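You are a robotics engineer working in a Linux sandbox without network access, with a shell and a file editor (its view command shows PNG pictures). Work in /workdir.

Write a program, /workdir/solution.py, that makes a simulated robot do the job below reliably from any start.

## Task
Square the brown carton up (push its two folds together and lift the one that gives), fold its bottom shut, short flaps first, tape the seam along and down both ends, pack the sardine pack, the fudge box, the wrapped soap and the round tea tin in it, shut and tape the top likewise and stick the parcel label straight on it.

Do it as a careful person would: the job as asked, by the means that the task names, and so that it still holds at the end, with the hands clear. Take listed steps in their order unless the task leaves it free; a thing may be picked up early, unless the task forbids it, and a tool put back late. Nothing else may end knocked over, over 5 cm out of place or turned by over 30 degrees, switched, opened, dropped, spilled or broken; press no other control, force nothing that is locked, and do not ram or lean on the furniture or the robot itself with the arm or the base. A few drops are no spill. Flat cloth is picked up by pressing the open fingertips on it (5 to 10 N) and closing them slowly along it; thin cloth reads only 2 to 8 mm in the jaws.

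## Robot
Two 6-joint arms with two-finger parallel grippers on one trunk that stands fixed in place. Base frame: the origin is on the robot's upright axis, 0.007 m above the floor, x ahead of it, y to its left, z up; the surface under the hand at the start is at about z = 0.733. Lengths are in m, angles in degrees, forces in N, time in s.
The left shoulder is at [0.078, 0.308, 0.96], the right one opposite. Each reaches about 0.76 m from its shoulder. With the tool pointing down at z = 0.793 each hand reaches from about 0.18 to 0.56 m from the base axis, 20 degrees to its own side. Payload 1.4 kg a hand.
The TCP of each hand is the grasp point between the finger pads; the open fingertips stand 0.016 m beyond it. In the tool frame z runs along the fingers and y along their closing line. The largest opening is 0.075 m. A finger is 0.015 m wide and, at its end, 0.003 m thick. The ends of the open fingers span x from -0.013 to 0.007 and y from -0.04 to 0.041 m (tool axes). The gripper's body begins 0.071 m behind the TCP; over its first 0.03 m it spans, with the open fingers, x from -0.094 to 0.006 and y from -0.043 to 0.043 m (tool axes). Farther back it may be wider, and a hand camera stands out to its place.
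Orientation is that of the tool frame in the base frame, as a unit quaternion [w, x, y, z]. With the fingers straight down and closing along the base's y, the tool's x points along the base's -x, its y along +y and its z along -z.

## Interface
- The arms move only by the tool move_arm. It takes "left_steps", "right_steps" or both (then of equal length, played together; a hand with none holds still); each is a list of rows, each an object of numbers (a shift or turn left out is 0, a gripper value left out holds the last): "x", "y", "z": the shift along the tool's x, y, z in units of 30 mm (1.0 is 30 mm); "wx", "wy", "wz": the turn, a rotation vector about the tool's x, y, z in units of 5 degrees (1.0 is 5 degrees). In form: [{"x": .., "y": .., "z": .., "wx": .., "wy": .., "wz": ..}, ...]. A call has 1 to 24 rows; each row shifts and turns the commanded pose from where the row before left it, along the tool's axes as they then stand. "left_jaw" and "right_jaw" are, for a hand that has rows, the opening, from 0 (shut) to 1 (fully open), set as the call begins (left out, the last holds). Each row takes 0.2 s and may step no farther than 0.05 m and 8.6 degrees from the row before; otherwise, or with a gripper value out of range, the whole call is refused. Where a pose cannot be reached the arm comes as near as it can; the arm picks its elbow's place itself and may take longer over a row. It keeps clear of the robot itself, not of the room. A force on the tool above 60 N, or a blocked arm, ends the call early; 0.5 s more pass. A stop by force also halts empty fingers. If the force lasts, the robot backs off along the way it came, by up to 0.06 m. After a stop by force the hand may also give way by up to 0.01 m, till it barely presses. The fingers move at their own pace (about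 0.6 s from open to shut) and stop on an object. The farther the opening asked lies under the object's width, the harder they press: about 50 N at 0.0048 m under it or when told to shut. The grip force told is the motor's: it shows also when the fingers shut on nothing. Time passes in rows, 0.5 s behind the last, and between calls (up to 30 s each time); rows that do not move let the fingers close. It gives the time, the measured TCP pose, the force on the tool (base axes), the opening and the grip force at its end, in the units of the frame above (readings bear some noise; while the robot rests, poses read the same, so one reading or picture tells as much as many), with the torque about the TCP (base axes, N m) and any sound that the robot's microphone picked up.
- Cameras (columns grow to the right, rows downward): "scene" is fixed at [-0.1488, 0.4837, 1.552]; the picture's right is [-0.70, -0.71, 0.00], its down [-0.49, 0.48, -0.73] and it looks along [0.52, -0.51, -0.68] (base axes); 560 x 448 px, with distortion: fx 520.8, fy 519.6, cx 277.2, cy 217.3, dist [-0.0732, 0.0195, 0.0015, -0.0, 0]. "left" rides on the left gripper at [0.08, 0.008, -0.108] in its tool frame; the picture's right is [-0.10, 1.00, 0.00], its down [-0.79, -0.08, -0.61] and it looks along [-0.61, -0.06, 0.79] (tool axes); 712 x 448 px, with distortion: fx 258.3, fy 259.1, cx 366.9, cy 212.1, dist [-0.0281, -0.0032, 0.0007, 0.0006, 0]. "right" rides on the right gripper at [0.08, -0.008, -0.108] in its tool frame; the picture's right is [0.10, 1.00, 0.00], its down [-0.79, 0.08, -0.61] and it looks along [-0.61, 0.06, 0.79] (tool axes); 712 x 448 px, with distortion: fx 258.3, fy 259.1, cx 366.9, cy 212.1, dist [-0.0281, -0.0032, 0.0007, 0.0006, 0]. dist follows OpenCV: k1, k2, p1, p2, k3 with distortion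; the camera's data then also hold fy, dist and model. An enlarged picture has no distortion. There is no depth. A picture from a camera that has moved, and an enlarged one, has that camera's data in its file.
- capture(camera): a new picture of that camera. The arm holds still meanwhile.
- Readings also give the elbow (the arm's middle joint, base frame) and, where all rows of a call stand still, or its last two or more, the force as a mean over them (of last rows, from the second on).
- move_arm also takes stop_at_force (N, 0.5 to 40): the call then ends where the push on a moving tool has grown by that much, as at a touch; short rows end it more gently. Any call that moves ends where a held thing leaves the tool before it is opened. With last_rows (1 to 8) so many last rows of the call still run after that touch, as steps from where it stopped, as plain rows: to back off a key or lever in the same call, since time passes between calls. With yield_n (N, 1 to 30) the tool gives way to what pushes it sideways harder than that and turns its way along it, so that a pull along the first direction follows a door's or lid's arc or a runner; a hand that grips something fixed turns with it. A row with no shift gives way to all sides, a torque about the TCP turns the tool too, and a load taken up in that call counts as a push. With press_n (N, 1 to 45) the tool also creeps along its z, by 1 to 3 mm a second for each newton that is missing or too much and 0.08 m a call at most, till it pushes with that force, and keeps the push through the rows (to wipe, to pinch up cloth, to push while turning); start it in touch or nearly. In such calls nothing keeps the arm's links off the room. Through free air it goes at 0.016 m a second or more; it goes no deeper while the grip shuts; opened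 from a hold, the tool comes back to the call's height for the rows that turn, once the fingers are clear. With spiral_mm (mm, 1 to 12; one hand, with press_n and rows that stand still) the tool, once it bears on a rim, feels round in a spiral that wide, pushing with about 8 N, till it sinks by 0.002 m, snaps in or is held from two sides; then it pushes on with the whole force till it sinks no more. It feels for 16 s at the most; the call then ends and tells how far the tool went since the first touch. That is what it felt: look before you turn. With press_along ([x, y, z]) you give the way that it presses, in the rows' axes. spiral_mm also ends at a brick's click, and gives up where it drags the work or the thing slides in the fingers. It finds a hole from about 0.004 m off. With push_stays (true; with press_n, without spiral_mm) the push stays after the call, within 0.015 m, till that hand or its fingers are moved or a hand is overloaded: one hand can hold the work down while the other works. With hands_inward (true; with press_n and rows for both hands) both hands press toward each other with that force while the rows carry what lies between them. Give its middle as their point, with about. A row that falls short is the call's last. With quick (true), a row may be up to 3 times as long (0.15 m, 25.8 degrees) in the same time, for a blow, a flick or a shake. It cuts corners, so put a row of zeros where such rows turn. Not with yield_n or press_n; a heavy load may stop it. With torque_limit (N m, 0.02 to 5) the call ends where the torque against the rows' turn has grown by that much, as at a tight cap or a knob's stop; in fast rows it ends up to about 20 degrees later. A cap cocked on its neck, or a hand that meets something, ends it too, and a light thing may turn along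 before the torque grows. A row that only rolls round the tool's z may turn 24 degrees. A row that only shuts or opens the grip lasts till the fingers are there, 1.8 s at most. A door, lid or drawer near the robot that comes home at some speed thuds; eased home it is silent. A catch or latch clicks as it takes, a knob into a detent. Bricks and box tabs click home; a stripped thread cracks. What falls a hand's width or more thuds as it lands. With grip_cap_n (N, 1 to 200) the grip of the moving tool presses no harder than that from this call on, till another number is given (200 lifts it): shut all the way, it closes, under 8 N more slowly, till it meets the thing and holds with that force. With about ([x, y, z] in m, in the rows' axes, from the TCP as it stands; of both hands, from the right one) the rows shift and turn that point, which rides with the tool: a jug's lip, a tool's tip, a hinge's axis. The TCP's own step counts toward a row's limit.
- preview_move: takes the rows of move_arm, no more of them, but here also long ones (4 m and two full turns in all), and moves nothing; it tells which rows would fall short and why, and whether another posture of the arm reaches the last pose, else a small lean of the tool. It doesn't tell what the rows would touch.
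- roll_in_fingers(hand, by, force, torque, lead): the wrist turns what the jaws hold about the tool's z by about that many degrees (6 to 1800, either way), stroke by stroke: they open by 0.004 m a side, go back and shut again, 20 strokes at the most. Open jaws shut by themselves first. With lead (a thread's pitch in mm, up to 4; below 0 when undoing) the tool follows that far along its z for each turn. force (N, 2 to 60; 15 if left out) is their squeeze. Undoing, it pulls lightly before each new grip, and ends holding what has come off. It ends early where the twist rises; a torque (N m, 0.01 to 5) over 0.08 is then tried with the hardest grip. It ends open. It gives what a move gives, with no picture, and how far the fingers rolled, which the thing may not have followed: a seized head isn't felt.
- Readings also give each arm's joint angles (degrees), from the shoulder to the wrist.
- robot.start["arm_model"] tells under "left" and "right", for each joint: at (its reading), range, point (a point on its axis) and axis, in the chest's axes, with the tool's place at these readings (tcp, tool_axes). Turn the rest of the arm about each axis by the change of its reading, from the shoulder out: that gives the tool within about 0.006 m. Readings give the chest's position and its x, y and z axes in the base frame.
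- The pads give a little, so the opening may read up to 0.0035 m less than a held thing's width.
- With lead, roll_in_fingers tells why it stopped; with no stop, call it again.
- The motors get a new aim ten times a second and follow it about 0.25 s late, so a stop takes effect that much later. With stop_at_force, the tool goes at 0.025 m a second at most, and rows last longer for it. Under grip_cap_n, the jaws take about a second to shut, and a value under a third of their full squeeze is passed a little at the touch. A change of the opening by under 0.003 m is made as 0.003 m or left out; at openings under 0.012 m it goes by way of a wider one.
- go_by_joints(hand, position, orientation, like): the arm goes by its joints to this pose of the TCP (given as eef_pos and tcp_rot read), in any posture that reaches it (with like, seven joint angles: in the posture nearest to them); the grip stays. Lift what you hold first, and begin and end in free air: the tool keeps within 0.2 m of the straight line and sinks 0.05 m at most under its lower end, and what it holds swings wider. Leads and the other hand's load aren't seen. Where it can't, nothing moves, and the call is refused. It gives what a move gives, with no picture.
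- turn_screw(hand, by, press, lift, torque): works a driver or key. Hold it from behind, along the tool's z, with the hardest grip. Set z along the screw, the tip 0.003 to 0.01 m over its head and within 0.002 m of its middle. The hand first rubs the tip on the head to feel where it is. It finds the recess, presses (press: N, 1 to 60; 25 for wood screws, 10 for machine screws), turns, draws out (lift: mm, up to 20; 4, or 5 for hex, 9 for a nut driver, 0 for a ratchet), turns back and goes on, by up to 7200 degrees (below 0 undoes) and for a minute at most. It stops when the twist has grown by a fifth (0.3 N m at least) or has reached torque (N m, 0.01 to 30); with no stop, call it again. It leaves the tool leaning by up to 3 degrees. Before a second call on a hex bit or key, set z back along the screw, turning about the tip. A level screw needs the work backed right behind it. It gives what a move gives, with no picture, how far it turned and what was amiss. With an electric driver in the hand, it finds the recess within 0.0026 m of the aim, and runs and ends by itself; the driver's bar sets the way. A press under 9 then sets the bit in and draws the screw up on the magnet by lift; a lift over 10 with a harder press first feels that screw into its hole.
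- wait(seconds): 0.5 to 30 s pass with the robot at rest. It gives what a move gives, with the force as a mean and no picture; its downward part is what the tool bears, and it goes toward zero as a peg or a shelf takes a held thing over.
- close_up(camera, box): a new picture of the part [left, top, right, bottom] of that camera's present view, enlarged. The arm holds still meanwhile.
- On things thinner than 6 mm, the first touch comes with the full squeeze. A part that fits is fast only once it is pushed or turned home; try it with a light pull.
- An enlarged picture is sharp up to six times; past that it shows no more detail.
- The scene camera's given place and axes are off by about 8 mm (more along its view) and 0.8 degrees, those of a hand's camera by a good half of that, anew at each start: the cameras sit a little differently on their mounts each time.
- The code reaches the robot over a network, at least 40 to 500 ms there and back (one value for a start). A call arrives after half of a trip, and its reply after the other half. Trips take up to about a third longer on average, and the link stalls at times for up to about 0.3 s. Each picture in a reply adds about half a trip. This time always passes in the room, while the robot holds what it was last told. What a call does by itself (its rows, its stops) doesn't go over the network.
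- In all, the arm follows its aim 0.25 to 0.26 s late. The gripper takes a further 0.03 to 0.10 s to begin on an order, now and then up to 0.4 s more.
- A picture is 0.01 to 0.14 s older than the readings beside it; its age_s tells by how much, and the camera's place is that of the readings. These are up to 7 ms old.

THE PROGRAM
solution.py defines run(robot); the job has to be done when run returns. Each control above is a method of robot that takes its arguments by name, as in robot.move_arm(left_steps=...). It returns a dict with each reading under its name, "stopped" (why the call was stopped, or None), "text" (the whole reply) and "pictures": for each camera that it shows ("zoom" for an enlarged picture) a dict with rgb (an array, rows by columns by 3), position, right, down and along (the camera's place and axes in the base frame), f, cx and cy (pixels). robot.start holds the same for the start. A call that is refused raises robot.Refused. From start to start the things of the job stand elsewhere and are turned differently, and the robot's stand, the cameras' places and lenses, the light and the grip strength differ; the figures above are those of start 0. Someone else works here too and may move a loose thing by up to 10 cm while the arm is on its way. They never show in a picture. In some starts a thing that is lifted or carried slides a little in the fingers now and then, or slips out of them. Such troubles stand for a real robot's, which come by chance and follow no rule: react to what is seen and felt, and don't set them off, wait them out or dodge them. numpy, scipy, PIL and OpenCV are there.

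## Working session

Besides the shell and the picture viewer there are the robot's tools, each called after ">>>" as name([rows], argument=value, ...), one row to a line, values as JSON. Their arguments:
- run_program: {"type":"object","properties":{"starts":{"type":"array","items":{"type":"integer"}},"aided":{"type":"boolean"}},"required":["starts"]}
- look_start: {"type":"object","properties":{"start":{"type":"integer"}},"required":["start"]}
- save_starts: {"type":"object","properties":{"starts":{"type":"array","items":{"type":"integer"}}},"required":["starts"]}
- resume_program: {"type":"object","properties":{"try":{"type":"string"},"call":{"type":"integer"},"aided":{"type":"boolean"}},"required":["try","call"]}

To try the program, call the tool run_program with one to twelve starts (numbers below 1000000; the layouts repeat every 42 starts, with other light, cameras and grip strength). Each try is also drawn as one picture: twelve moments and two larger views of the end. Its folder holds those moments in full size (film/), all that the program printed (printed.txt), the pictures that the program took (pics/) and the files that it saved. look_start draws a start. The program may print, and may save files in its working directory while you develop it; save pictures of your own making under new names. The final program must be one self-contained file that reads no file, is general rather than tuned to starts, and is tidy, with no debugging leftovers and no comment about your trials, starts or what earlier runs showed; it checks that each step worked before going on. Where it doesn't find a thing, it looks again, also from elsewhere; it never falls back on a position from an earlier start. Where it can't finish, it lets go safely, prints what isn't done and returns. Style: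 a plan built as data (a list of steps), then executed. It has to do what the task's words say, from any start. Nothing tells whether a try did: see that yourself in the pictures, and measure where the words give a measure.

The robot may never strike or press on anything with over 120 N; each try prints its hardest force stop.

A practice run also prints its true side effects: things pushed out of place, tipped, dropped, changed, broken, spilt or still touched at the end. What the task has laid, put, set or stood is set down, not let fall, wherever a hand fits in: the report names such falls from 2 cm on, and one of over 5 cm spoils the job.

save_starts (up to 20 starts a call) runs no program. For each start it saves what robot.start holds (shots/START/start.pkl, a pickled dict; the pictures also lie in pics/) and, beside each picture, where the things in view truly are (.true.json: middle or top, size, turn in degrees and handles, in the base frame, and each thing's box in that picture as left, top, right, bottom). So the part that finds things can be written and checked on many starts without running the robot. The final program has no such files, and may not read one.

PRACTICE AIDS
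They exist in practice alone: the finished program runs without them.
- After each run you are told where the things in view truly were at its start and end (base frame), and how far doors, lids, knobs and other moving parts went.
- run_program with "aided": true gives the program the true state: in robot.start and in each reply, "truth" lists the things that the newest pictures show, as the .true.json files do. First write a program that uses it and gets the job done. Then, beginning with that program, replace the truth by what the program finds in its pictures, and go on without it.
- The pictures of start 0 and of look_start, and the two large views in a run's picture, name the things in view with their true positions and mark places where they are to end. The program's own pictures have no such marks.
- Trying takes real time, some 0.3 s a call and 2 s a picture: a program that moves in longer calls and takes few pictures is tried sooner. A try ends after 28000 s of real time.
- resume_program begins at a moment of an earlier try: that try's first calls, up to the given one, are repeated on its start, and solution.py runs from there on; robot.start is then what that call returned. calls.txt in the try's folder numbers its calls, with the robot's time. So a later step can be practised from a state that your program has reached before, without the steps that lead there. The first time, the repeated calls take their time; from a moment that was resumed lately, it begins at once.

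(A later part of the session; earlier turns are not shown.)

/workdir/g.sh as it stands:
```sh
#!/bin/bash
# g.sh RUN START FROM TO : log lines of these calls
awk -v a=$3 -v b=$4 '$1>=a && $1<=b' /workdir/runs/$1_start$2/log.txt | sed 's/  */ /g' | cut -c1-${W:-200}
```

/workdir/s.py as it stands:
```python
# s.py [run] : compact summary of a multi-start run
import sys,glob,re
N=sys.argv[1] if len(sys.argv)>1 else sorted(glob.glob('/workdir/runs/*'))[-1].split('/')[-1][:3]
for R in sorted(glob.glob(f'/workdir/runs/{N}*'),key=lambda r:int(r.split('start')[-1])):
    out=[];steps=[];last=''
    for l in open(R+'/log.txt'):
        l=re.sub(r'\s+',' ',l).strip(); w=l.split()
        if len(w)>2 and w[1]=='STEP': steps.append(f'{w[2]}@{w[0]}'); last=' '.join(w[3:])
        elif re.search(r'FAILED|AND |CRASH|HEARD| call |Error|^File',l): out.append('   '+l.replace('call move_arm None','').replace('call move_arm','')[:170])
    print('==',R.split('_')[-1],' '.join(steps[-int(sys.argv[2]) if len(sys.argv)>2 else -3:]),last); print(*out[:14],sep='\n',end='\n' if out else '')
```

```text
start 37: the program ran to its end; ended at 2115 s after 1480 calls; force stops 0; side effects: none; picture: runs/127_start37/film.png
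truly, at the start (base frame, m): brown carton middle [0.477, -0.037, 0.741], turned -80.0 degrees; sardine pack middle [0.277, 0.313, 0.753], turned 109.0 degrees; brown carton inside top [0.433, -0.045, 0.828], turned -80.0 degrees; fudge box middle [0.342, 0.185, 0.757], turned -109.0 degrees; wrapped soap middle [0.425, 0.346, 0.754], turned 44.0 degrees; round tea tin middle [0.459, 0.14, 0.761], turned -101.0 degrees; parcel label middle [0.571, 0.28, 0.815], turned -52.0 degrees; brown carton left bottom flap middle [0.382, -0.018, 0.748], turned to 0.0 degrees (shut 90.0, open 0.0); brown carton front bottom flap middle [0.385, -0.054, 0.741], turned to 0.0 degrees (shut 90.0, open 0.0); brown carton back bottom flap middle [0.415, -0.221, 0.751], turned to 0.0 degrees (shut 90.0, open 0.0); brown carton left wall middle [0.471, -0.002, 0.748], turned to 2.0 degrees (shut 90.0, open 0.0); label feeder middle [0.591, 0.296, 0.777], turned -52.0 degrees; brown carton right bottom flap middle [0.425, -0.255, 0.744], turned to -0.0 degrees (shut 90.0, open 0.0); brown carton back wall middle [0.507, -0.204, 0.751], turned to 178.0 degrees (shut 90.0, open 0.0); brown carton left top flap middle [0.559, 0.014, 0.748], turned to 0.0 degrees (shut 90.0, open 0.0); brown carton front top flap middle [0.569, -0.02, 0.741], turned to 0.0 degrees (shut 90.0, open 0.0)
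truly, at the end (base frame, m): brown carton middle [0.517, -0.151, 0.792], turned -53.0 degrees; parcel label middle [0.45, -0.202, 0.844], turned -142.0 degrees; brown carton back top flap middle [0.413, -0.231, 0.843], turned to 90.2 degrees (shut 90.0, open 0.0); brown carton back wall middle [0.379, -0.257, 0.792], turned to 90.5 degrees (shut 90.0, open 0.0); brown carton right top flap middle [0.495, -0.267, 0.839], turned to 90.0 degrees (shut 90.0, open 0.0); brown carton left top flap middle [0.401, -0.141, 0.839], turned to 90.0 degrees (shut 90.0, open 0.0); brown carton front top flap middle [0.482, -0.177, 0.842], turned to 90.2 degrees (shut 90.0, open 0.0); brown carton left wall middle [0.374, -0.107, 0.792], turned to 89.5 degrees (shut 90.0, open 0.0); brown carton right wall middle [0.521, -0.301, 0.792], turned to 89.5 degrees (shut 90.0, open 0.0); brown carton back bottom flap middle [0.413, -0.231, 0.741], turned to 90.0 degrees (shut 90.0, open 0.0); blue tape gun middle [0.513, -0.478, 0.769], turned 29.0 degrees; label feeder middle [0.591, 0.296, 0.777], turned -52.0 degrees
truly, parts that move: brown carton left bottom flap turns from 90 (shut) to 0 (open) degrees: 0 at the start, -1.9 to 136.6 on the way, 89.7 at the end; brown carton front bottom flap turns from 90 (shut) to 0 (open) degrees: 0 at the start, -3.5 to 90.3 on the way, 90 at the end; brown carton back bottom flap turns from 90 (shut) to 0 (open) degrees: 0 at the start, -17.7 to 90.3 on the way, 90 at the end; brown carton left wall turns from 90 (shut) to 0 (open) degrees: 2 at the start, 2 to 135 on the way, 89.5 at the end; brown carton right bottom flap turns from 90 (shut) to 0 (open) degrees: -0 at the start, -1.3 to 136.6 on the way, 89.7 at the end; brown carton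 back wall turns from 90 (shut) to 0 (open) degrees: 178 at the start, 45 to 178 on the way, 90.5 at the end; brown carton left top flap turns from 90 (shut) to 0 (open) degrees: 0 at the start, -0.6 to 121.8 on the way, 90 at the end; brown carton front top flap turns from 90 (shut) to 0 (open) degrees: 0 at the start, -3.4 to 90.3 on the way, 90.2 at the end
Could not set the carton handy for taping: the carton is not where it was put.
Could not tape the bottom: the right hand lacks reach or room.

start 38: the program ran to its end; ended at 2037 s after 1428 calls; force stops 0; side effects: none; picture: runs/127_start38/film.png
truly, at the start (base frame, m): brown carton middle [0.443, -0.228, 0.747], turned -99.0 degrees; sardine pack middle [0.446, 0.181, 0.758], turned -164.0 degrees; brown carton inside top [0.399, -0.221, 0.834], turned -99.0 degrees; fudge box middle [0.472, -0.003, 0.763], turned 69.0 degrees; wrapped soap middle [0.675, 0.063, 0.76], turned 168.0 degrees; round tea tin middle [0.374, -0.043, 0.766], turned 144.0 degrees; parcel label middle [0.648, -0.067, 0.821], turned -74.0 degrees; brown carton left bottom flap middle [0.359, -0.179, 0.754], turned to 0.0 degrees (shut 90.0, open 0.0); brown carton front bottom flap middle [0.35, -0.214, 0.747], turned to 0.0 degrees (shut 90.0, open 0.0); brown carton left wall middle [0.448, -0.193, 0.754], turned to 2.0 degrees (shut 90.0, open 0.0); brown carton back bottom flap middle [0.324, -0.382, 0.757], turned to 0.0 degrees (shut 90.0, open 0.0); brown carton back wall middle [0.417, -0.396, 0.757], turned to 178.0 degrees (shut 90.0, open 0.0); brown carton left top flap middle [0.537, -0.207, 0.754], turned to 0.0 degrees (shut 90.0, open 0.0); brown carton front top flap middle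 [0.536, -0.242, 0.747], turned to 0.0 degrees (shut 90.0, open 0.0); brown carton back top flap middle [0.51, -0.41, 0.757], turned to 0.0 degrees (shut 90.0, open 0.0); label feeder middle [0.673, -0.06, 0.783], turned -74.0 degrees
truly, at the end (base frame, m): brown carton middle [0.497, -0.325, 0.798], turned -72.0 degrees; parcel label middle [0.416, -0.354, 0.851], turned -160.0 degrees; brown carton back top flap middle [0.373, -0.365, 0.849], turned to 90.2 degrees (shut 90.0, open 0.0); brown carton right top flap middle [0.438, -0.427, 0.845], turned to 89.9 degrees (shut 90.0, open 0.0); brown carton back wall middle [0.332, -0.378, 0.798], turned to 90.1 degrees (shut 90.0, open 0.0); brown carton right wall middle [0.452, -0.468, 0.798], turned to 89.9 degrees (shut 90.0, open 0.0); blue tape gun middle [0.386, -0.613, 0.775], turned 10.0 degrees; brown carton front top flap middle [0.456, -0.338, 0.849], turned to 90.2 degrees (shut 90.0, open 0.0); brown carton left top flap middle [0.39, -0.277, 0.845], turned to 89.9 degrees (shut 90.0, open 0.0); brown carton left wall middle [0.377, -0.236, 0.798], turned to 89.9 degrees (shut 90.0, open 0.0); label feeder middle [0.673, -0.06, 0.783], turned -74.0 degrees
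truly, parts that move: brown carton left bottom flap turns from 90 (shut) to 0 (open) degrees: 0 at the start, -2.3 to 138.5 on the way, 89.7 at the end; brown carton front bottom flap turns from 90 (shut) to 0 (open) degrees: 0 at the start, -2.6 to 90.3 on the way, 90 at the end; brown carton left wall turns from 90 (shut) to 0 (open) degrees: 2 at the start, 2 to 135 on the way, 89.9 at the end; brown carton back bottom flap turns from 90 (shut) to 0 (open) degrees: 0 at the start, -17.4 to 90.3 on the way, 90 at the end; brown carton back wall turns from 90 (shut) to 0 (open) degrees: 178 at the start, 45 to 178 on the way, 90.1 at the end; brown carton left top flap turns from 90 (shut) to 0 (open) degrees: 0 at the start, -2 to 120.4 on the way, 89.9 at the end; brown carton front top flap turns from 90 (shut) to 0 (open) degrees: 0 at the start, -3 to 90.3 on the way, 90.2 at the end; brown carton back top flap turns from 90 (shut) to 0 (open) degrees: 0 at the start, -0.3 to 90.3 on the way, 90.2 at the end
Could not take the label: the carton is not where it was put.

start 39: the program ran to its end; ended at 2137 s after 1574 calls; force stops 0; side effects: none; picture: runs/127_start39/film.png
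truly, at the start (base frame, m): brown carton middle [0.443, -0.209, 0.736], turned -122.0 degrees; sardine pack middle [0.351, 0.228, 0.749], turned 156.0 degrees; brown carton inside top [0.406, -0.186, 0.823], turned -122.0 degrees; fudge box middle [0.287, 0.062, 0.754], turned -73.0 degrees; wrapped soap middle [0.469, 0.249, 0.748], turned -29.0 degrees; round tea tin middle [0.436, 0.004, 0.754], turned -44.0 degrees; parcel label middle [0.536, 0.084, 0.809], turned -74.0 degrees; brown carton front bottom flap middle [0.364, -0.16, 0.736], turned to 0.0 degrees (shut 90.0, open 0.0); brown carton left bottom flap middle [0.386, -0.132, 0.743], turned to 0.0 degrees (shut 90.0, open 0.0); brown carton left wall middle [0.462, -0.18, 0.743], turned to 2.0 degrees (shut 90.0, open 0.0); brown carton back bottom flap middle [0.274, -0.304, 0.746], turned to 0.0 degrees (shut 90.0, open 0.0); brown carton back wall middle [0.353, -0.353, 0.746], turned to 178.0 degrees (shut 90.0, open 0.0); brown carton left top flap middle [0.538, -0.227, 0.743], turned to 0.0 degrees (shut 90.0, open 0.0); brown carton front top flap middle [0.523, -0.259, 0.736], turned to 0.0 degrees (shut 90.0, open 0.0); brown carton right bottom flap middle [0.258, -0.335, 0.739], turned to -0.0 degrees (shut 90.0, open 0.0); brown carton right wall middle [0.335, -0.383, 0.739], turned to 2.0 degrees (shut 90.0, open 0.0)
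truly, at the end (base frame, m): brown carton middle [0.473, -0.145, 0.787], turned -49.0 degrees; parcel label middle [0.408, -0.204, 0.839], turned -139.0 degrees; brown carton back top flap middle [0.375, -0.231, 0.837], turned to 90.2 degrees (shut 90.0, open 0.0); brown carton back wall middle [0.343, -0.26, 0.787], turned to 89.9 degrees (shut 90.0, open 0.0); brown carton right top flap middle [0.46, -0.261, 0.833], turned to 89.9 degrees (shut 90.0, open 0.0); brown carton left top flap middle [0.356, -0.143, 0.833], turned to 89.9 degrees (shut 90.0, open 0.0); brown carton left wall middle [0.327, -0.111, 0.787], turned to 90.1 degrees (shut 90.0, open 0.0); brown carton back bottom flap middle [0.375, -0.231, 0.736], turned to 90.0 degrees (shut 90.0, open 0.0); brown carton front top flap middle [0.441, -0.174, 0.837], turned to 90.2 degrees (shut 90.0, open 0.0); brown carton right wall middle [0.489, -0.294, 0.787], turned to 90.1 degrees (shut 90.0, open 0.0); label feeder middle [0.561, 0.091, 0.772], turned -74.0 degrees; blue tape gun middle [0.42, -0.546, 0.763], turned -4.0 degrees
truly, parts that move: brown carton front bottom flap turns from 90 (shut) to 0 (open) degrees: 0 at the start, -2.1 to 90.3 on the way, 90 at the end; brown carton left bottom flap turns from 90 (shut) to 0 (open) degrees: 0 at the start, 0 to 137.7 on the way, 89.7 at the end; brown carton left wall turns from 90 (shut) to 0 (open) degrees: 2 at the start, 2 to 135 on the way, 90.1 at the end; brown carton back bottom flap turns from 90 (shut) to 0 (open) degrees: 0 at the start, -17.3 to 90.3 on the way, 90 at the end; brown carton back wall turns from 90 (shut) to 0 (open) degrees: 178 at the start, 45 to 178 on the way, 89.9 at the end; brown carton left top flap turns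 from 90 (shut) to 0 (open) degrees: 0 at the start, 0 to 111.9 on the way, 89.9 at the end; brown carton front top flap turns from 90 (shut) to 0 (open) degrees: 0 at the start, -1.5 to 90.3 on the way, 90.2 at the end; brown carton right bottom flap turns from 90 (shut) to 0 (open) degrees: -0 at the start, -1 to 133 on the way, 89.7 at the end

start 40: the program ran to its end; ended at 1846 s after 1437 calls; force stops 0; side effects: none; picture: runs/127_start40/film.png
truly, at the start (base frame, m): brown carton middle [0.348, -0.302, 0.75], turned -97.0 degrees; sardine pack middle [0.417, 0.079, 0.762], turned -92.0 degrees; brown carton inside top [0.304, -0.297, 0.836], turned -97.0 degrees; fudge box middle [0.255, -0.038, 0.765], turned -100.0 degrees; wrapped soap middle [0.35, -0.082, 0.761], turned 94.0 degrees; round tea tin middle [0.206, -0.139, 0.766], turned 162.0 degrees; parcel label middle [0.516, -0.018, 0.823], turned -102.0 degrees; brown carton back bottom flap middle [0.234, -0.459, 0.759], turned to 0.0 degrees (shut 90.0, open 0.0); brown carton back wall middle [0.327, -0.471, 0.759], turned to 178.0 degrees (shut 90.0, open 0.0); brown carton right bottom flap middle [0.233, -0.495, 0.753], turned to -0.0 degrees (shut 90.0, open 0.0); brown carton front bottom flap middle [0.255, -0.291, 0.75], turned to 0.0 degrees (shut 90.0, open 0.0); brown carton right wall middle [0.323, -0.506, 0.753], turned to 2.0 degrees (shut 90.0, open 0.0); brown carton left bottom flap middle [0.263, -0.257, 0.757], turned to 0.0 degrees (shut 90.0, open 0.0); brown carton left wall middle [0.352, -0.268, 0.757], turned to 2.0 degrees (shut 90.0, open 0.0); brown carton back top flap middle [0.42, -0.483, 0.759], turned to 0.0 degrees (shut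 90.0, open 0.0); brown carton front top flap middle [0.441, -0.314, 0.75], turned to 0.0 degrees (shut 90.0, open 0.0)
truly, at the end (base frame, m): brown carton middle [0.458, -0.149, 0.8], turned -49.0 degrees; parcel label middle [0.391, -0.207, 0.853], turned -139.0 degrees; brown carton back top flap middle [0.359, -0.234, 0.851], turned to 90.2 degrees (shut 90.0, open 0.0); brown carton back wall middle [0.326, -0.262, 0.8], turned to 90.1 degrees (shut 90.0, open 0.0); brown carton right top flap middle [0.443, -0.265, 0.847], turned to 89.9 degrees (shut 90.0, open 0.0); brown carton left top flap middle [0.34, -0.146, 0.847], turned to 89.9 degrees (shut 90.0, open 0.0); brown carton front top flap middle [0.425, -0.177, 0.851], turned to 90.2 degrees (shut 90.0, open 0.0); label feeder middle [0.541, -0.024, 0.785], turned -102.0 degrees; brown carton right wall middle [0.471, -0.298, 0.8], turned to 89.9 degrees (shut 90.0, open 0.0); brown carton left wall middle [0.312, -0.113, 0.8], turned to 89.9 degrees (shut 90.0, open 0.0); brown carton back bottom flap middle [0.359, -0.234, 0.75], turned to 90.0 degrees (shut 90.0, open 0.0); blue tape gun middle [0.326, -0.673, 0.777], turned 10.0 degrees
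truly, parts that move: brown carton back bottom flap turns from 90 (shut) to 0 (open) degrees: 0 at the start, -17.4 to 90.3 on the way, 90 at the end; brown carton back wall turns from 90 (shut) to 0 (open) degrees: 178 at the start, 45 to 178 on the way, 90.1 at the end; brown carton right bottom flap turns from 90 (shut) to 0 (open) degrees: -0 at the start, -1.1 to 132.5 on the way, 89.7 at the end; brown carton front bottom flap turns from 90 (shut) to 0 (open) degrees: 0 at the start, -4.1 to 90.3 on the way, 90 at the end; brown carton right wall turns from 90 (shut) to 0 (open) degrees: 2 at the start, 2 to 135 on the way, 89.9 at the end; brown carton left bottom flap turns from 90 (shut) to 0 (open) degrees: 0 at the start, -2 to 139.2 on the way, 89.7 at the end; brown carton left wall turns from 90 (shut) to 0 (open) degrees: 2 at the start, 2 to 135 on the way, 89.9 at the end; brown carton back top flap turns from 90 (shut) to 0 (open) degrees: 0 at the start, -2.1 to 90.3 on the way, 90.2 at the end
Could not lay the flat carton handy: stopped in row 7 (right hand): the held thing left the tool; the commanded pose is now the measured one.

start 41: the program ran to its end; ended at 2608 s after 1695 calls; force stops 0; side effects: none; picture: runs/127_start41/film.png
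truly, at the start (base frame, m): sardine pack middle [0.486, 0.185, 0.764], turned -164.0 degrees; brown carton inside top [0.348, -0.279, 0.838], turned 6.0 degrees; fudge box middle [0.262, 0.003, 0.769], turned 27.0 degrees; wrapped soap middle [0.324, 0.119, 0.764], turned -173.0 degrees; round tea tin middle [0.264, 0.221, 0.769], turned -22.0 degrees; parcel label middle [0.5, 0.008, 0.825], turned -61.0 degrees; brown carton left top flap middle [0.299, -0.149, 0.758], turned to 0.0 degrees (shut 90.0, open 0.0); brown carton left wall middle [0.308, -0.238, 0.758], turned to 2.0 degrees (shut 90.0, open 0.0); brown carton front top flap middle [0.333, -0.141, 0.752], turned to 0.0 degrees (shut 90.0, open 0.0); brown carton left bottom flap middle [0.317, -0.328, 0.758], turned to 0.0 degrees (shut 90.0, open 0.0); brown carton front bottom flap middle [0.353, -0.328, 0.752], turned to 0.0 degrees (shut 90.0, open 0.0); brown carton back top flap middle [0.502, -0.124, 0.761], turned to 0.0 degrees (shut 90.0, open 0.0); brown carton back wall middle [0.512, -0.217, 0.761], turned to 178.0 degrees (shut 90.0, open 0.0); brown carton back bottom flap middle [0.522, -0.311, 0.761], turned to 0.0 degrees (shut 90.0, open 0.0); brown carton right top flap middle [0.538, -0.124, 0.755], turned to -0.0 degrees (shut 90.0, open 0.0); brown carton right bottom flap middle [0.556, -0.303, 0.755], turned to -0.0 degrees (shut 90.0, open 0.0)
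truly, at the end (base frame, m): brown carton middle [0.515, -0.227, 0.802], turned -51.0 degrees; parcel label middle [0.45, -0.279, 0.855], turned -141.0 degrees; brown carton back top flap middle [0.413, -0.309, 0.853], turned to 90.2 degrees (shut 90.0, open 0.0); brown carton back wall middle [0.38, -0.337, 0.802], turned to 90.1 degrees (shut 90.0, open 0.0); label feeder middle [0.523, 0.021, 0.787], turned -61.0 degrees; brown carton right top flap middle [0.497, -0.343, 0.849], turned to 89.9 degrees (shut 90.0, open 0.0); brown carton left top flap middle [0.398, -0.221, 0.849], turned to 89.9 degrees (shut 90.0, open 0.0); brown carton left wall middle [0.37, -0.187, 0.802], turned to 89.9 degrees (shut 90.0, open 0.0); brown carton back bottom flap middle [0.413, -0.309, 0.752], turned to 90.0 degrees (shut 90.0, open 0.0); brown carton front top flap middle [0.481, -0.254, 0.853], turned to 90.2 degrees (shut 90.0, open 0.0); brown carton right wall middle [0.524, -0.376, 0.802], turned to 89.9 degrees (shut 90.0, open 0.0); blue tape gun middle [0.432, -0.66, 0.779], turned 22.0 degrees; address book middle [0.725, 0.189, 0.759], turned -76.0 degrees
truly, parts that move: brown carton left top flap turns from 90 (shut) to 0 (open) degrees: 0 at the start, 0 to 117.6 on the way, 89.9 at the end; brown carton left wall turns from 90 (shut) to 0 (open) degrees: 2 at the start, 2 to 135 on the way, 89.9 at the end; brown carton front top flap turns from 90 (shut) to 0 (open) degrees: 0 at the start, -4 to 90.3 on the way, 90.2 at the end; brown carton left bottom flap turns from 90 (shut) to 0 (open) degrees: 0 at the start, -3.5 to 139.9 on the way, 89.7 at the end; brown carton front bottom flap turns from 90 (shut) to 0 (open) degrees: 0 at the start, -3.6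 to 90.3 on the way, 90 at the end; brown carton back top flap turns from 90 (shut) to 0 (open) degrees: 0 at the start, -0.2 to 90.3 on the way, 90.2 at the end; brown carton back wall turns from 90 (shut) to 0 (open) degrees: 178 at the start, 45 to 178 on the way, 90.1 at the end; brown carton back bottom flap turns from 90 (shut) to 0 (open) degrees: 0 at the start, -18 to 90.3 on the way, 90 at the end
Could not pack the fudge box: stopped in row 7 (right hand): the held thing left the tool; the commanded pose is now the measured one.
Could not pack the fudge box: the fingers met something on their way to the fudge box.
Could not pack the wrapped soap: stopped in row 7 (right hand): the held thing left the tool; the commanded pose is now the measured one.

start 24: the program ran to its end; ended at 1766 s after 945 calls; force stops 0; side effects: none; picture: runs/127_start24/film.png
truly, at the start (base frame, m): brown carton middle [0.293, -0.375, 0.737], turned -125.0 degrees; sardine pack middle [0.378, 0.081, 0.748], turned 76.0 degrees; brown carton inside top [0.257, -0.35, 0.824], turned -125.0 degrees; fudge box middle [0.251, -0.143, 0.752], turned -20.0 degrees; wrapped soap middle [0.444, -0.12, 0.748], turned -28.0 degrees; round tea tin middle [0.348, -0.191, 0.756], turned -135.0 degrees; parcel label middle [0.517, -0.227, 0.81], turned -134.0 degrees; brown carton left wall middle [0.313, -0.347, 0.744], turned to 2.0 degrees (shut 90.0, open 0.0); brown carton left bottom flap middle [0.239, -0.295, 0.744], turned to 0.0 degrees (shut 90.0, open 0.0); brown carton front bottom flap middle [0.216, -0.322, 0.737], turned to 0.0 degrees (shut 90.0, open 0.0); brown carton left top flap middle [0.387, -0.398, 0.744], turned to 0.0 degrees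 (shut 90.0, open 0.0); brown carton front top flap middle [0.37, -0.429, 0.737], turned to 0.0 degrees (shut 90.0, open 0.0); brown carton back wall middle [0.197, -0.515, 0.747], turned to 178.0 degrees (shut 90.0, open 0.0); brown carton back bottom flap middle [0.12, -0.462, 0.747], turned to 0.0 degrees (shut 90.0, open 0.0); brown carton back top flap middle [0.274, -0.569, 0.747], turned to 0.0 degrees (shut 90.0, open 0.0); brown carton right wall middle [0.177, -0.544, 0.74], turned to 2.0 degrees (shut 90.0, open 0.0)
truly, at the end (base frame, m): brown carton middle [0.253, -0.428, 0.737], turned -104.0 degrees; sardine pack middle [0.378, 0.081, 0.748], turned 76.0 degrees; brown carton inside top [0.21, -0.418, 0.824], turned -104.0 degrees; fudge box middle [0.422, -0.549, 0.752], turned -135.0 degrees; wrapped soap middle [0.425, -0.027, 0.748], turned 136.0 degrees; round tea tin middle [0.3, -0.003, 0.756], turned -120.0 degrees; parcel label middle [0.517, -0.227, 0.81], turned -134.0 degrees; brown carton front bottom flap middle [0.162, -0.406, 0.738], turned to 1.1 degrees (shut 90.0, open 0.0); brown carton left wall middle [0.262, -0.394, 0.744], turned to 2.2 degrees (shut 90.0, open 0.0); brown carton left bottom flap middle [0.174, -0.373, 0.745], turned to -1.0 degrees (shut 90.0, open 0.0); brown carton back wall middle [0.213, -0.593, 0.748], turned to 177.8 degrees (shut 90.0, open 0.0); brown carton back bottom flap middle [0.122, -0.571, 0.747], turned to 0.4 degrees (shut 90.0, open 0.0); brown carton front top flap middle [0.344, -0.451, 0.737], turned to 0.3 degrees (shut 90.0, open 0.0); brown carton left top flap middle [0.349, -0.415, 0.744], turned to 0.1 degrees (shut 90.0, open 0.0); brown carton right wall middle [0.204, -0.627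, 0.74], turned to 2.2 degrees (shut 90.0, open 0.0); brown carton right bottom flap middle [0.117, -0.606, 0.74], turned to -0.0 degrees (shut 90.0, open 0.0)
truly, parts that move: brown carton left wall turns from 90 (shut) to 0 (open) degrees: 2 at the start, 2 to 19.2 on the way, 2.2 at the end; brown carton left bottom flap turns from 90 (shut) to 0 (open) degrees: 0 at the start, -1 to 0.2 on the way, -1 at the end; brown carton front bottom flap turns from 90 (shut) to 0 (open) degrees: 0 at the start, 0 to 1.1 on the way, 1.1 at the end; brown carton left top flap turns from 90 (shut) to 0 (open) degrees: 0 at the start, -0.2 to 0.2 on the way, 0.1 at the end; brown carton front top flap turns from 90 (shut) to 0 (open) degrees: 0 at the start, 0 to 0.5 on the way, 0.3 at the end; brown carton back wall turns from 90 (shut) to 0 (open) degrees: 178 at the start, 160.8 to 178 on the way, 177.8 at the end; brown carton back bottom flap turns from 90 (shut) to 0 (open) degrees: 0 at the start, 0 to 3.4 on the way, 0.4 at the end; brown carton back top flap turns from 90 (shut) to 0 (open) degrees: 0 at the start, 0 to 0.5 on the way, 0.4 at the end
Could not lay the flat carton handy: a pose was out of reach.
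Could not open the carton and stand it up: the left hand was held up.
Could not open the carton and stand it up: the right hand was held up.
Could not open the carton and stand it up: the left hand was held up.
Could not open the carton and stand it up: a pose was out of reach.
Could not open the carton and stand it up: the right hand was held up.
Could not open the carton and stand it up: the left hand was held up.
```

```bash
cd /workdir; python3 s.py 127 2>&1 | cut -c1-260; W=230 ./g.sh 127 36 200 420
```

```text
== start24 3@799 2@865 3@903 lay_handy | sim 1695 wall 2337 cpu 747
   186  (right hand out of reach, approached as far as the arm can: row 2 (row 2: the arm would meet the robot's body; short by 0.009 m and 0.0 degrees))
   187 FAILED lay_handy a pose was out of reach (lay_handy:186 feel_table:105 creep:187 move:182 play:165)
   326 FAILED open_up the left hand was held up (open_up:376 break_open:245 push_folds:207 move:182 play:169)
   433 FAILED open_up the right hand was held up (open_up:376 break_open:245 push_folds:207 move:182 play:169)
   597 FAILED open_up the left hand was held up (open_up:376 break_open:245 push_folds:207 move:182 play:169)
   682  (left hand out of reach, approached as far as the arm can: row 2 (row 2: the arm would meet the robot's body; short by 0.015 m and 3.0 degrees))
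   684 FAILED open_up a pose was out of reach (open_up:376 break_open:245 push_folds:207 move:182 play:165)
   825 FAILED open_up the right hand was held up (open_up:376 break_open:245 push_folds:207 move:182 play:169)
   929 FAILED open_up the left hand was held up (open_up:376 break_open:245 push_folds:207 move:182 play:169)
== start31 24@1170 25@1211 26@1285 press_label | sim 1923 wall 2603 cpu 244
== start32 24@1369 25@1406 26@1482 press_label | sim 2080 wall 2721 cpu 245
== start33 24@1387 25@1429 26@1504 press_label | sim 2394 wall 3019 cpu 273
   1353 FAILED take_label the carton is not where it was put (take_label:57 shift:83)
== start34 24@1316 25@1355 26@1430 press_label | sim 1938 wall 2672 cpu 258
   378 FAILED fold_short the right arm cannot go that way (fold_short:178 move:181)
== start35 24@1657 25@1696 26@1771 press_label | sim 2596 wall 3415 cpu 311
   403 FAILED fold_long the right arm cannot go that way (fold_long:233 shut_long:212 let_rise:188 move:181)
   603 FAILED tape the tape did not stick all along (tape:146)
   747 FAILED tape the tape did not stick all along (tape:146)
   1076 FAILED pack the fingers met something on their way to the fudge box (pack:81 bring_near:65 shift_aside:178 take:125 seize:102)
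== start36 7@459 7@497 7@532 fold_short | sim 930 wall 1205 cpu 229
   311 FAILED fold_short the right arm cannot go that way (fold_short:178 move:181)
   361 FAILED fold_long the right hand lacks reach or room (fold_long:232 shut_long:203 come_to:180)
   399 FAILED fold_long the right hand lacks reach or room (fold_long:232 shut_long:203 come_to:180)
   437 FAILED fold_long the right hand lacks reach or room (fold_long:232 shut_long:203 come_to:180)
   475 FAILED fold_long the right hand lacks reach or room (fold_long:232 shut_long:203 come_to:180)
   511 FAILED fold_long the right hand lacks reach or room (fold_long:232 shut_long:203 come_to:180)
   546 FAILED fold_long the right hand lacks reach or room (fold_long:232 shut_long:203 come_to:180)
== start37 24@1366 25@1403 26@1478 press_label | sim 2111 wall 2724 cpu 311
   417 FAILED set_for_taping the carton is not where it was put (set_for_taping:74 set_handy:90 shift:83)
   524 FAILED tape the right hand lacks reach or room (tape:119 come_to:180)
   1100  (the right forearm leant on something, up to 5 N)
   1101  (the right forearm leant on something, up to 7 N)
   1102  (the right forearm leant on something, up to 7 N)
   1103  (the right forearm leant on something, up to 7 N)
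   1104  (the right forearm leant on something, up to 7 N)
== start38 24@1313 25@1352 26@1426 press_label | sim 2032 wall 2675 cpu 256
   1277 FAILED take_label the carton is not where it was put (take_label:57 shift:83)
== start39 24@1461 25@1498 26@1572 press_label | sim 2133 wall 2671 cpu 283
== start40 24@1323 25@1360 26@1435 press_label | sim 1842 wall 2575 cpu 243
   113  stopped in row 7 (right hand): the held thing left the tool; the commanded pose is now the measured one ()
   113 FAILED lay_handy stopped in row 7 (right hand): the held thing left the tool; the commanded pose is now the measured one (lay_handy:174 make_room:188 shift_aside:178 
== start41 24@1578 25@1619 26@1693 press_label | sim 2603 wall 3249 cpu 398
   840  stopped in row 7 (right hand): the held thing left the tool; the commanded pose is now the measured one ()
   840 FAILED pack stopped in row 7 (right hand): the held thing left the tool; the commanded pose is now the measured one (pack:87 come_to:182 go:177 play:159)
   882 FAILED pack the fingers met something on their way to the fudge box (pack:81 bring_near:65 shift_aside:178 take:125 seize:102)
   1000  stopped in row 7 (right hand): the held thing left the tool; the commanded pose is now the measured one ()
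   1000 FAILED pack stopped in row 7 (right hand): the held thing left the tool; the commanded pose is now the measured one (pack:82 take:127 move:182 play:159)
   1280  (the right forearm leant on something, up to 5 N)
   1281  (the right forearm leant on something, up to 6 N)
   1282  (the right forearm leant on something, up to 7 N)
   1283  (the right forearm leant on something, up to 8 N)
   1284  (the right forearm leant on something, up to 8 N)
200 ([444 -114 151] 57.6 ((3 [-2 4 -0]) (3 [-5 -0 -1]))) TRUE [440 -111 152] yaw 118 roll -179 pitch 0 c 58 top [0 0 -0 1] bot [-1 -3 -0 1]
202 ([430 -180 151] 90 ((3 [1 5 -1]) (3 [-7 2 -2]))) TRUE [425 -175 152] yaw 116 roll -180 pitch 0 c 88 top [0 0 -0 1] bot [-1 -3 -0 2]
204 ([482 -224 151] 138 ((3 [-1 6 -1]) (3 [-4 -2 -0]))) TRUE [477 -223 152] yaw 116 roll 180 pitch 0 c 135 top [0 0 -0 1] bot [-1 -3 -1 2]
207 seen carton 0.85/0.85 176 [483 -226 150] yaw 117 roll 180 pitch 0 c 136 top [-0 2 -1 0] bot [-3 -2 1 2] ERR [6 -4 -1] 0.4 [1 -0 2 -1 -1 -1 1 2 -0]
210 ([431 -183 151] 92 ((3 [-2 9 -1]) (3 [-7 1 -2]))) TRUE [430 -185 151] yaw 116 roll -180 pitch -1 c 91 top [0 0 -0 1] bot [-1 -3 -1 1]
212 ([430 -180 135] 90 ((3 [-2 4 -4]) (3 [-6 -1 -4]))) TRUE [426 -177 138] yaw 116 roll 180 pitch 0 c 89 top [0 0 -0 1] bot [-1 -3 -1 2]
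215 seen carton 0.82/0.82 177 [431 -182 134] yaw 117 roll 180 pitch 0 c 90 top [-0 3 -1 0] bot [-3 -2 1 4] ERR [5 -5 -4] 0.5 [1 -0 3 -1 -1 -2 1 2 2]
219 seen carton 0.83/0.83 180 [431 -184 134] yaw 116 roll 180 pitch 0 c 92 top [-0 2 -1 0] bot [-4 -2 1 5] ERR [5 -6 -4] 0.5 [1 -0 2 -1 -1 -2 1 2 3]
228 seen carton 0.77/0.77 585 [429 -184 135] yaw 117 roll 180 pitch 1 c 92 top [0 3 -1 1] bot [-5 -3 1 4] ERR [3 -4 -3] 0.1 [1 0 2 -1 -0 -3 0 0 2]
228 STEP 5 square | sim 438 wall 595 cpu 95
234 seen carton 0.76/0.76 583 [429 -184 136] yaw 116 roll 180 pitch 1 c 92 top [1 4 -1 1] bot [-5 -3 1 4] ERR [2 -3 -2] 0 [1 0 3 -0 0 -4 0 0 2]
234 crease ((right 4.42 margin 23 lack [0 0 0.2 1 0.9 0.7 0] q [42 4 -5 63 -10 10]))
241 seen carton 0.75/0.75 392 [430 -183 135] yaw 116 roll 180 pitch 0 c 92 top [2 4 -1 1] bot [-1 -3 -1 2] ERR [3 -2 -3] -0.2 [1 1 3 -1 0 0 -0 -1 0]
248 ([-4 1 -4] [-1 0 -1]) TRUE [429 -185 139] yaw 117 roll 179 pitch 0 c 92 top [0 1 -0 1] bot [56 -3 0 3]
256 seen carton 0.78/0.78 539 [428 -181 136] yaw 119 roll 180 pitch 0 c 92 top [1 3 0 2] bot [29 -3 0 4] ERR [3 -5 -2] 0.1 [2 0 2 0 0 -1 -0 -0 3]
256 crease ((right 5.06 margin 17 lack [0 0 0 0.7 1.1 0.4 0] q [-2 19 -23 69 17 -30]))
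262 seen carton 0.75/0.75 529 [428 -181 135] yaw 119 roll 180 pitch 0 c 93 top [0 3 0 2] bot [30 -4 0 4] ERR [3 -5 -2] 0.2 [2 -0 2 0 0 -0 -1 0 3]
269 ([-2 -3 -4] [1 -1 -1]) TRUE [422 -177 138] yaw 120 roll -180 pitch 0 c 92 top [0 1 -0 1] bot [30 -3 56 1]
277 seen carton 0.79/0.79 581 [426 -185 136] yaw 119 roll 180 pitch 0 c 92 top [1 3 0 1] bot [30 -2 32 3] ERR [2 -3 -2] -0.2 [1 1 2 0 0 -0 0 2 2]
277 STEP 6 crease_short | sim 521 wall 698 cpu 107
283 seen carton 0.80/0.80 587 [427 -185 136] yaw 119 roll 180 pitch 0 c 92 top [1 3 0 1] bot [30 -2 32 3] ERR [3 -3 -2] -0.1 [1 1 1 0 -0 -0 0 2 2]
283 short ((l 0.4) (r 1))
290 seen carton 0.80/0.80 380 [427 -186 137] yaw 119 roll 180 pitch 0 c 91 top [0 2 0 1] bot [31 -3 31 1] ERR [3 -4 -1] -0.1 [1 0 1 1 0 1 -0 1 1]
294 push 1 3.5 (([-1 1 4] [1 -2 -1]) ([2 -4 4] [-2 1 -1]))
295 push 2 2.57 (([3 -4 -1] [2 -2 -3]) ([-1 1 -1] [-1 1 -3]))
296 (55 57) TRUE [425 -183 138] yaw 119 roll 180 pitch 0 c 91 top [0 1 -0 1] bot [56 -3 57 1]
297 push 3 3.12 (([3 -4 -0] [1 -2 -4]) ([-1 2 -1] [-1 1 -3]))
299 push 4 3.49 (([3 -5 4] [1 -1 -3]) ([-0 2 1] [-1 1 -3]))
300 (81 82) TRUE [425 -183 138] yaw 119 roll 180 pitch 0 c 91 top [0 1 -0 1] bot [92 -3 86 1]
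302 push 5 3.12 (([5 -7 2] [1 -1 -4]) ([-1 4 -1] [0 0 -4]))
304 push 6 2.94 (([0 2 3] [-1 1 -2]) ([-2 3 -3] [0 1 -4]))
305 (106 107) TRUE [424 -181 138] yaw 119 roll 180 pitch 0 c 90 top [0 1 -0 1] bot [114 -3 110 1]
307 push 7 2.89 (([0 -0 6] [-1 2 -1]) ([7 -7 5] [1 -1 -3]))
309 push 8 2.43 (([2 -1 3] [-1 2 -1]) ([4 -6 3] [1 -2 -1]))
310 (132 132) TRUE [424 -181 138] yaw 119 roll 180 pitch 0 c 90 top [0 1 -0 1] bot [138 -3 131 1]
311 FAILED fold_short the right arm cannot go that way (fold_short:178 move:181)
314 at failure TRUE [424 -181 138] yaw 119 roll 180 pitch 0 c 90 top [0 1 -0 1] bot [138 -3 132 1]
326 seen carton 0.75/0.75 592 [450 -277 137] yaw 117 roll -180 pitch 0 c 90 top [1 2 0 1] bot [83 -1 79 2] ERR [3 -2 -1] 0.1 [-0 1 1 0 0 -0 1 -0 1]
332 seen carton 0.76/0.76 590 [450 -277 137] yaw 117 roll -180 pitch 0 c 90 top [1 2 0 2] bot [83 -1 79 1] ERR [3 -2 -1] 0 [-0 1 1 1 1 -0 2 -0 1]
335 seen carton 0.76/0.76 592 [450 -276 136] yaw 117 roll -179 pitch 0 c 90 top [1 2 0 2] bot [82 -1 79 1] ERR [2 -2 -1] 0 [-0 1 1 1 1 -0 2 -1 1]
338 seen carton 0.76/0.76 591 [450 -277 136] yaw 117 roll -180 pitch 0 c 90 top [1 2 0 2] bot [83 -1 79 2] ERR [2 -2 -1] -0 [-0 1 1 1 1 -0 2 -1 1]
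338 STEP 6 crease_short | sim 590 wall 824 cpu 141
344 seen carton 0.76/0.76 592 [450 -276 136] yaw 117 roll -180 pitch 0 c 90 top [1 2 1 2] bot [82 -1 79 1] ERR [2 -2 -2] 0.1 [-0 1 1 1 1 -1 2 -1 1]
344 STEP 7 fold_short | sim 590 wall 832 cpu 144
350 seen carton 0.76/0.76 591 [450 -277 136] yaw 117 roll -179 pitch 0 c 90 top [1 2 0 2] bot [82 -1 79 1] ERR [3 -2 -2] 0 [-0 1 1 1 1 -0 2 -1 0]
350 long (front bottom) ((l 2.1) (right 21.1 margin 0 lack [0 1.2 0 1.2] q [-7 38 -31 87 46 69]))
358 seen carton 0.81/0.81 348 [449 -277 138] yaw 118 roll -180 pitch 0 c 91 top [1 2 0 2] bot [83 -2 79 1] ERR [1 -3 0] 0.2 [0 1 0 1 1 0 1 -0 0]
361 FAILED fold_long the right hand lacks reach or room (fold_long:232 shut_long:203 come_to:180)
364 at failure TRUE [449 -274 138] yaw 117 roll 180 pitch 0 c 90 top [0 1 -0 1] bot [83 -3 79 1]
377 seen carton 0.78/0.78 602 [451 -277 137] yaw 117 roll 180 pitch 0 c 91 top [0 3 0 1] bot [83 -3 79 3] ERR [2 -3 -1] 0 [0 0 2 0 -0 -0 0 -0 1]
383 seen carton 0.78/0.78 597 [451 -277 138] yaw 117 roll 180 pitch 0 c 91 top [0 3 0 0] bot [83 -3 79 3] ERR [2 -3 -0] 0 [1 0 2 0 -1 -0 0 -0 2]
383 STEP 7 fold_short | sim 681 wall 924 cpu 163
389 seen carton 0.78/0.78 599 [451 -277 138] yaw 117 roll 180 pitch 0 c 91 top [0 4 0 0] bot [83 -3 79 3] ERR [3 -3 -0] 0 [0 0 3 0 -1 -0 -0 -0 2]
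389 long (front bottom) ((l 2.1) (right 20.6 margin -1 lack [0 1.1 0 1.1] q [-7 38 -32 87 46 70]))
396 seen carton 0.78/0.78 345 [450 -277 139] yaw 117 roll -180 pitch 0 c 91 top [1 3 0 1] bot [83 -2 79 2] ERR [2 -3 1] 0.3 [1 1 2 0 0 0 1 -1 0]
399 FAILED fold_long the right hand lacks reach or room (fold_long:232 shut_long:203 come_to:180)
402 at failure TRUE [449 -274 138] yaw 117 roll 180 pitch 0 c 91 top [0 1 -0 1] bot [83 -3 79 2]
415 seen carton 0.78/0.78 580 [452 -277 137] yaw 117 roll 180 pitch 0 c 91 top [0 3 0 0] bot [83 -3 79 3] ERR [3 -3 -1] 0.1 [0 0 2 0 -0 -0 0 -0 1]
```

```bash
cd /workdir; sed -n 300,427p p/former.py
```

```text
        lever = at[:, 0] - apply(inv(flaps[-1].pose), sheared(cartons[-1], 90).pose[:3, 3])[0]
        return self.choose(side, stages, 0.5 * off ** 2 + (lean / 80) ** 2 + (skew / 30) ** 2 + alone * (lever / 0.07) ** 4)

    def work_spots(self, cartons, yaw=FOLDING, step=0.02, yaws=None, but=()):
        """Moves for the standing carton in these states, and what each costs for lack of room and of reach. The first leaves it in place."""
        B = sheared(cartons[0], 90).pose
        steps = np.r_[[[*(B[:2, 3] - WORK_SPOT), heading(B[:3, 0])]], grid(*[np.arange(-4, 5) * step] * 2, yaws or yaw + np.arange(-3, 4) * 200 * step)]
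        places = pose(np.c_[WORK_SPOT + steps[:, :2], np.zeros(len(steps))], rot(Z, wrap(steps[:, 2] - steps[0, 2], 180))) @ pose(-B[:3, 3] * [1, 1, 0])
        unhandy = ((steps[:, :2] / 0.045) ** 2).sum(1) + np.minimum((wrap(steps[:, 2] - yaw, 180) / 6) ** 2, 4)
        return places, np.max([self.crowding(places, shape("carton", c), self.solids("carton", *but), 0.045, 0.03) for c in cartons], 0) + unhandy * min(1, 0.02 / step) ** 2

    def pinch(self, carton, choices):
        self.come_to(choices, (PINCH, PINCH))
        self.check_still(carton)
        self.creep({c.side: c.poses[1] for c in choices}, 0.004, 2, 5)
        for c in choices:
            if not 0.0012 < self.grip(c.side, 0) < 0.0065:
                raise Failed("the jaws missed the flap")

    def take_through(self, cartons, choices, numbers):
        """Take the pinched carton through those of its states."""
        for n in numbers:
            self.things["carton"], landing = cartons[n], n == len(cartons) - 1
            for c in choices:
                middle = apply(inv(c.poses[n + 1]), sheared(cartons[n], 90).pose[:3, 3]) if len(choices) == 1 else TIP
                self.load[c.side] = Load(weight=0 if landing else CARTON_WEIGHT / len(choices), middle=middle)
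            self.move({c.side: c.poses[n + 1] for c in choices}, 0.035 if landing else 0.1)
            self.shoot("scene")  #D
            peek("truth", (mm(cartons[n].pose[:3, 3] - self.table * Z), cartons[n].form[0], [(mm(self.opening(c.side)), mm(self.lag(c.side))) for c in choices]))  #D
            if min(self.opening(c.side) for c in choices) < 0.001:
                raise Failed("the flap slipped out of the jaws")

    def let_go(self, choices):
        for c in choices:
            self.grip(c.side, PINCH)
        self.move({c.side: c.poses[-1] for c in choices})
        self.step_back(*[c.side for c in choices])

    def stand_plan(self, carton, holder=None, attempt=0, but=(), most=60):
        """How a hand can take the open carton by a bottom flap and stand it where there is room: its states, and the hand's way.

        If the right arm holds it at first, with the joints given, that falls to the left hand."""
        corner = angle(carton, "corner")
        first, slack = (tipped(carton), min(corner, SPRUNG)) if lying(carton) else (resting(carton, self.table + 0.03), corner)
        standing = resting(carton._replace(pose=carton.pose @ turn(X, 90 * lying(carton))), self.table)
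        places, cost = self.work_spots([sheared(standing, slack, 1)], FOLDING, 0.04, range(58, 150, 15), but)
        sides, others = (SIDES, ()) if holder is None else (["left"], [holder] * 2)

        def plan(n):
            way = [resting(carton._replace(pose=P), self.table + 0.05) for P in blend(first.pose, places[n] @ standing.pose, np.array([0.3, 0.65, 1]))]
            way = [sheared(c, slack + share * (corner - slack), 1) for c, share in zip([first, *way], (0.45, 0.3, 0.15, 0))]
            cartons = [carton, *way, resting(way[-1], self.table)]
            choice = cheapest(self.pinch_for(side, (wall, "bottom"), cartons, others, True) for side in sides for wall in LONG[:2 - lying(carton)])
            return choice.cost + sum(self.crowding(pose()[None], shape("carton", c), self.solids("carton", *but), 0.02, 1)[0] for c in way[1:3]), (cartons, choice)

        return cheapest_of(cost + np.random.default_rng(attempt).uniform(0, 0.7, len(cost)), plan, most)[1]

    def stand(self, carton, attempt, held=False):
        """Stand the carton on its top flaps where there is room. If it is held, the right hand lets go once the left one has it."""
        cartons, choice = self.stand_plan(carton, self.joints("right") if held else None, attempt)
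        log("   stand", why(choice), mm(cartons[-1].pose[:2, 3]), heading(cartons[-1].pose[:3, 0]))  #D
        if held:
            self.pinch(carton, [choice])
            self.ease("right")
            self.move({"right": pose(0.04 * Z - 0.04 * carton.pose[:3, 0]) @ self.hand("right")}, jaws={"right": ASTRIDE + 0.012})
        self.make_way(choice, [solid for c in cartons for solid in shape("carton", c)])
        if not held:
            self.pinch(carton, [choice])
        self.take_through(cartons, [choice], range(1, 6))
        self.let_go([choice])
        return self.watch(*[sheared(self.carton, angle(self.carton, "corner") + more, 1) for more in (0, -10, 25)])

    def open_up(self, attempt):
        """Open the flat carton, and stand it up."""
        if lying(self.watch()):
            if angle(self.carton, "corner") < 14:
                self.break_open(self.carton, attempt)
            held = self.raise_walls(self.carton)
            self.stand(self.carton, attempt, held)

    def shear_to(self, corner, carton, holds):
        """Work the hands, which hold walls of the carton in this state, till it shows that corner. Gives the corner that it shows."""
        aim, planned = angle(carton, "corner"), carton_plates(carton)
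        for left in range(4)[::-1]:
            seen = angle(self.watch(carton, free=()), "corner")
            if abs(seen - corner) < 1 or not left:
                return seen
            aim += np.clip(corner - seen, -6, 6)
            wanted = carton_plates(sheared(carton, aim))
            self.move({side: wanted[wall].pose @ inv(planned[wall].pose) @ hand for side, wall, hand in holds}, GENTLY)

    def square_plan(self, carton, attempt):
        """How both hands can lean the walls over and set the carton down square where there is room: its states, the walls that they hold, and their ways."""
        states = [sheared(carton, a) for a in (90, OVERBENT + 2, 92)]
        places, cost = self.work_spots(states[:2])

        def plan(n):
            cartons = [carton, carton] + [c._replace(pose=places[n] @ c.pose) for c in states + states[:1]]
            cartons[1:-1], found = [resting(c, self.table + 0.015) for c in cartons[1:-1]], []
            for first in LONG:
                left = self.pinch_for("left", (first, "bottom"), cartons)
                for second in sorted(set(WALLS) - {first}) if left.cost < DOABLE else ["left"]:
                    right = self.pinch_for("right", (second, "bottom"), cartons, self.arms["left"].inverse(left.poses)[0])
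                    found.append((left.cost + right.cost + 1.5 * (second in SHORT), (cartons, (first, second), [left, right])))
            return cheapest(found)

        return cheapest_of(cost + np.random.default_rng(attempt).uniform(0, 0.5, len(cost)), plan, 4)[1]

    def square(self, attempt):
        """With a flap in each hand, lean the walls the other way till the creases yield, and set the carton down square."""
        carton = self.watch()
        cost = self.work_spots([carton])[1]
        if abs(angle(carton, "corner") - 90) < 2 and cost[0] < cost.min() + 2:
            return
        cartons, walls, choices = self.square_plan(carton, attempt)
        if max(c.cost for c in choices) > 2 * FAIR:
            carton = self.stand(carton, attempt)
            cartons, walls, choices = self.square_plan(carton, attempt)
        log("   true", walls, why(*choices), mm(cartons[-1].pose[:2, 3]), heading(cartons[-1].pose[:3, 0]))  #D
        self.pinch(carton, choices)
        self.take_through(cartons, choices, (1, 2, 3))
        self.shear_to(OVERBENT, cartons[3], [(c.side, wall, c.poses[4]) for c, wall in zip(choices, walls)])
        self.wait(30)
        self.take_through(cartons, choices, (4, 5))
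        self.shear_to(92, cartons[5], [(c.side, wall, c.poses[6]) for c, wall in zip(choices, walls)])
        self.let_go(choices)
        if abs(angle(self.watch(), "corner") - 90.5) > 3 + 0.7 * attempt:
            raise Failed("the carton did not stay square")
```

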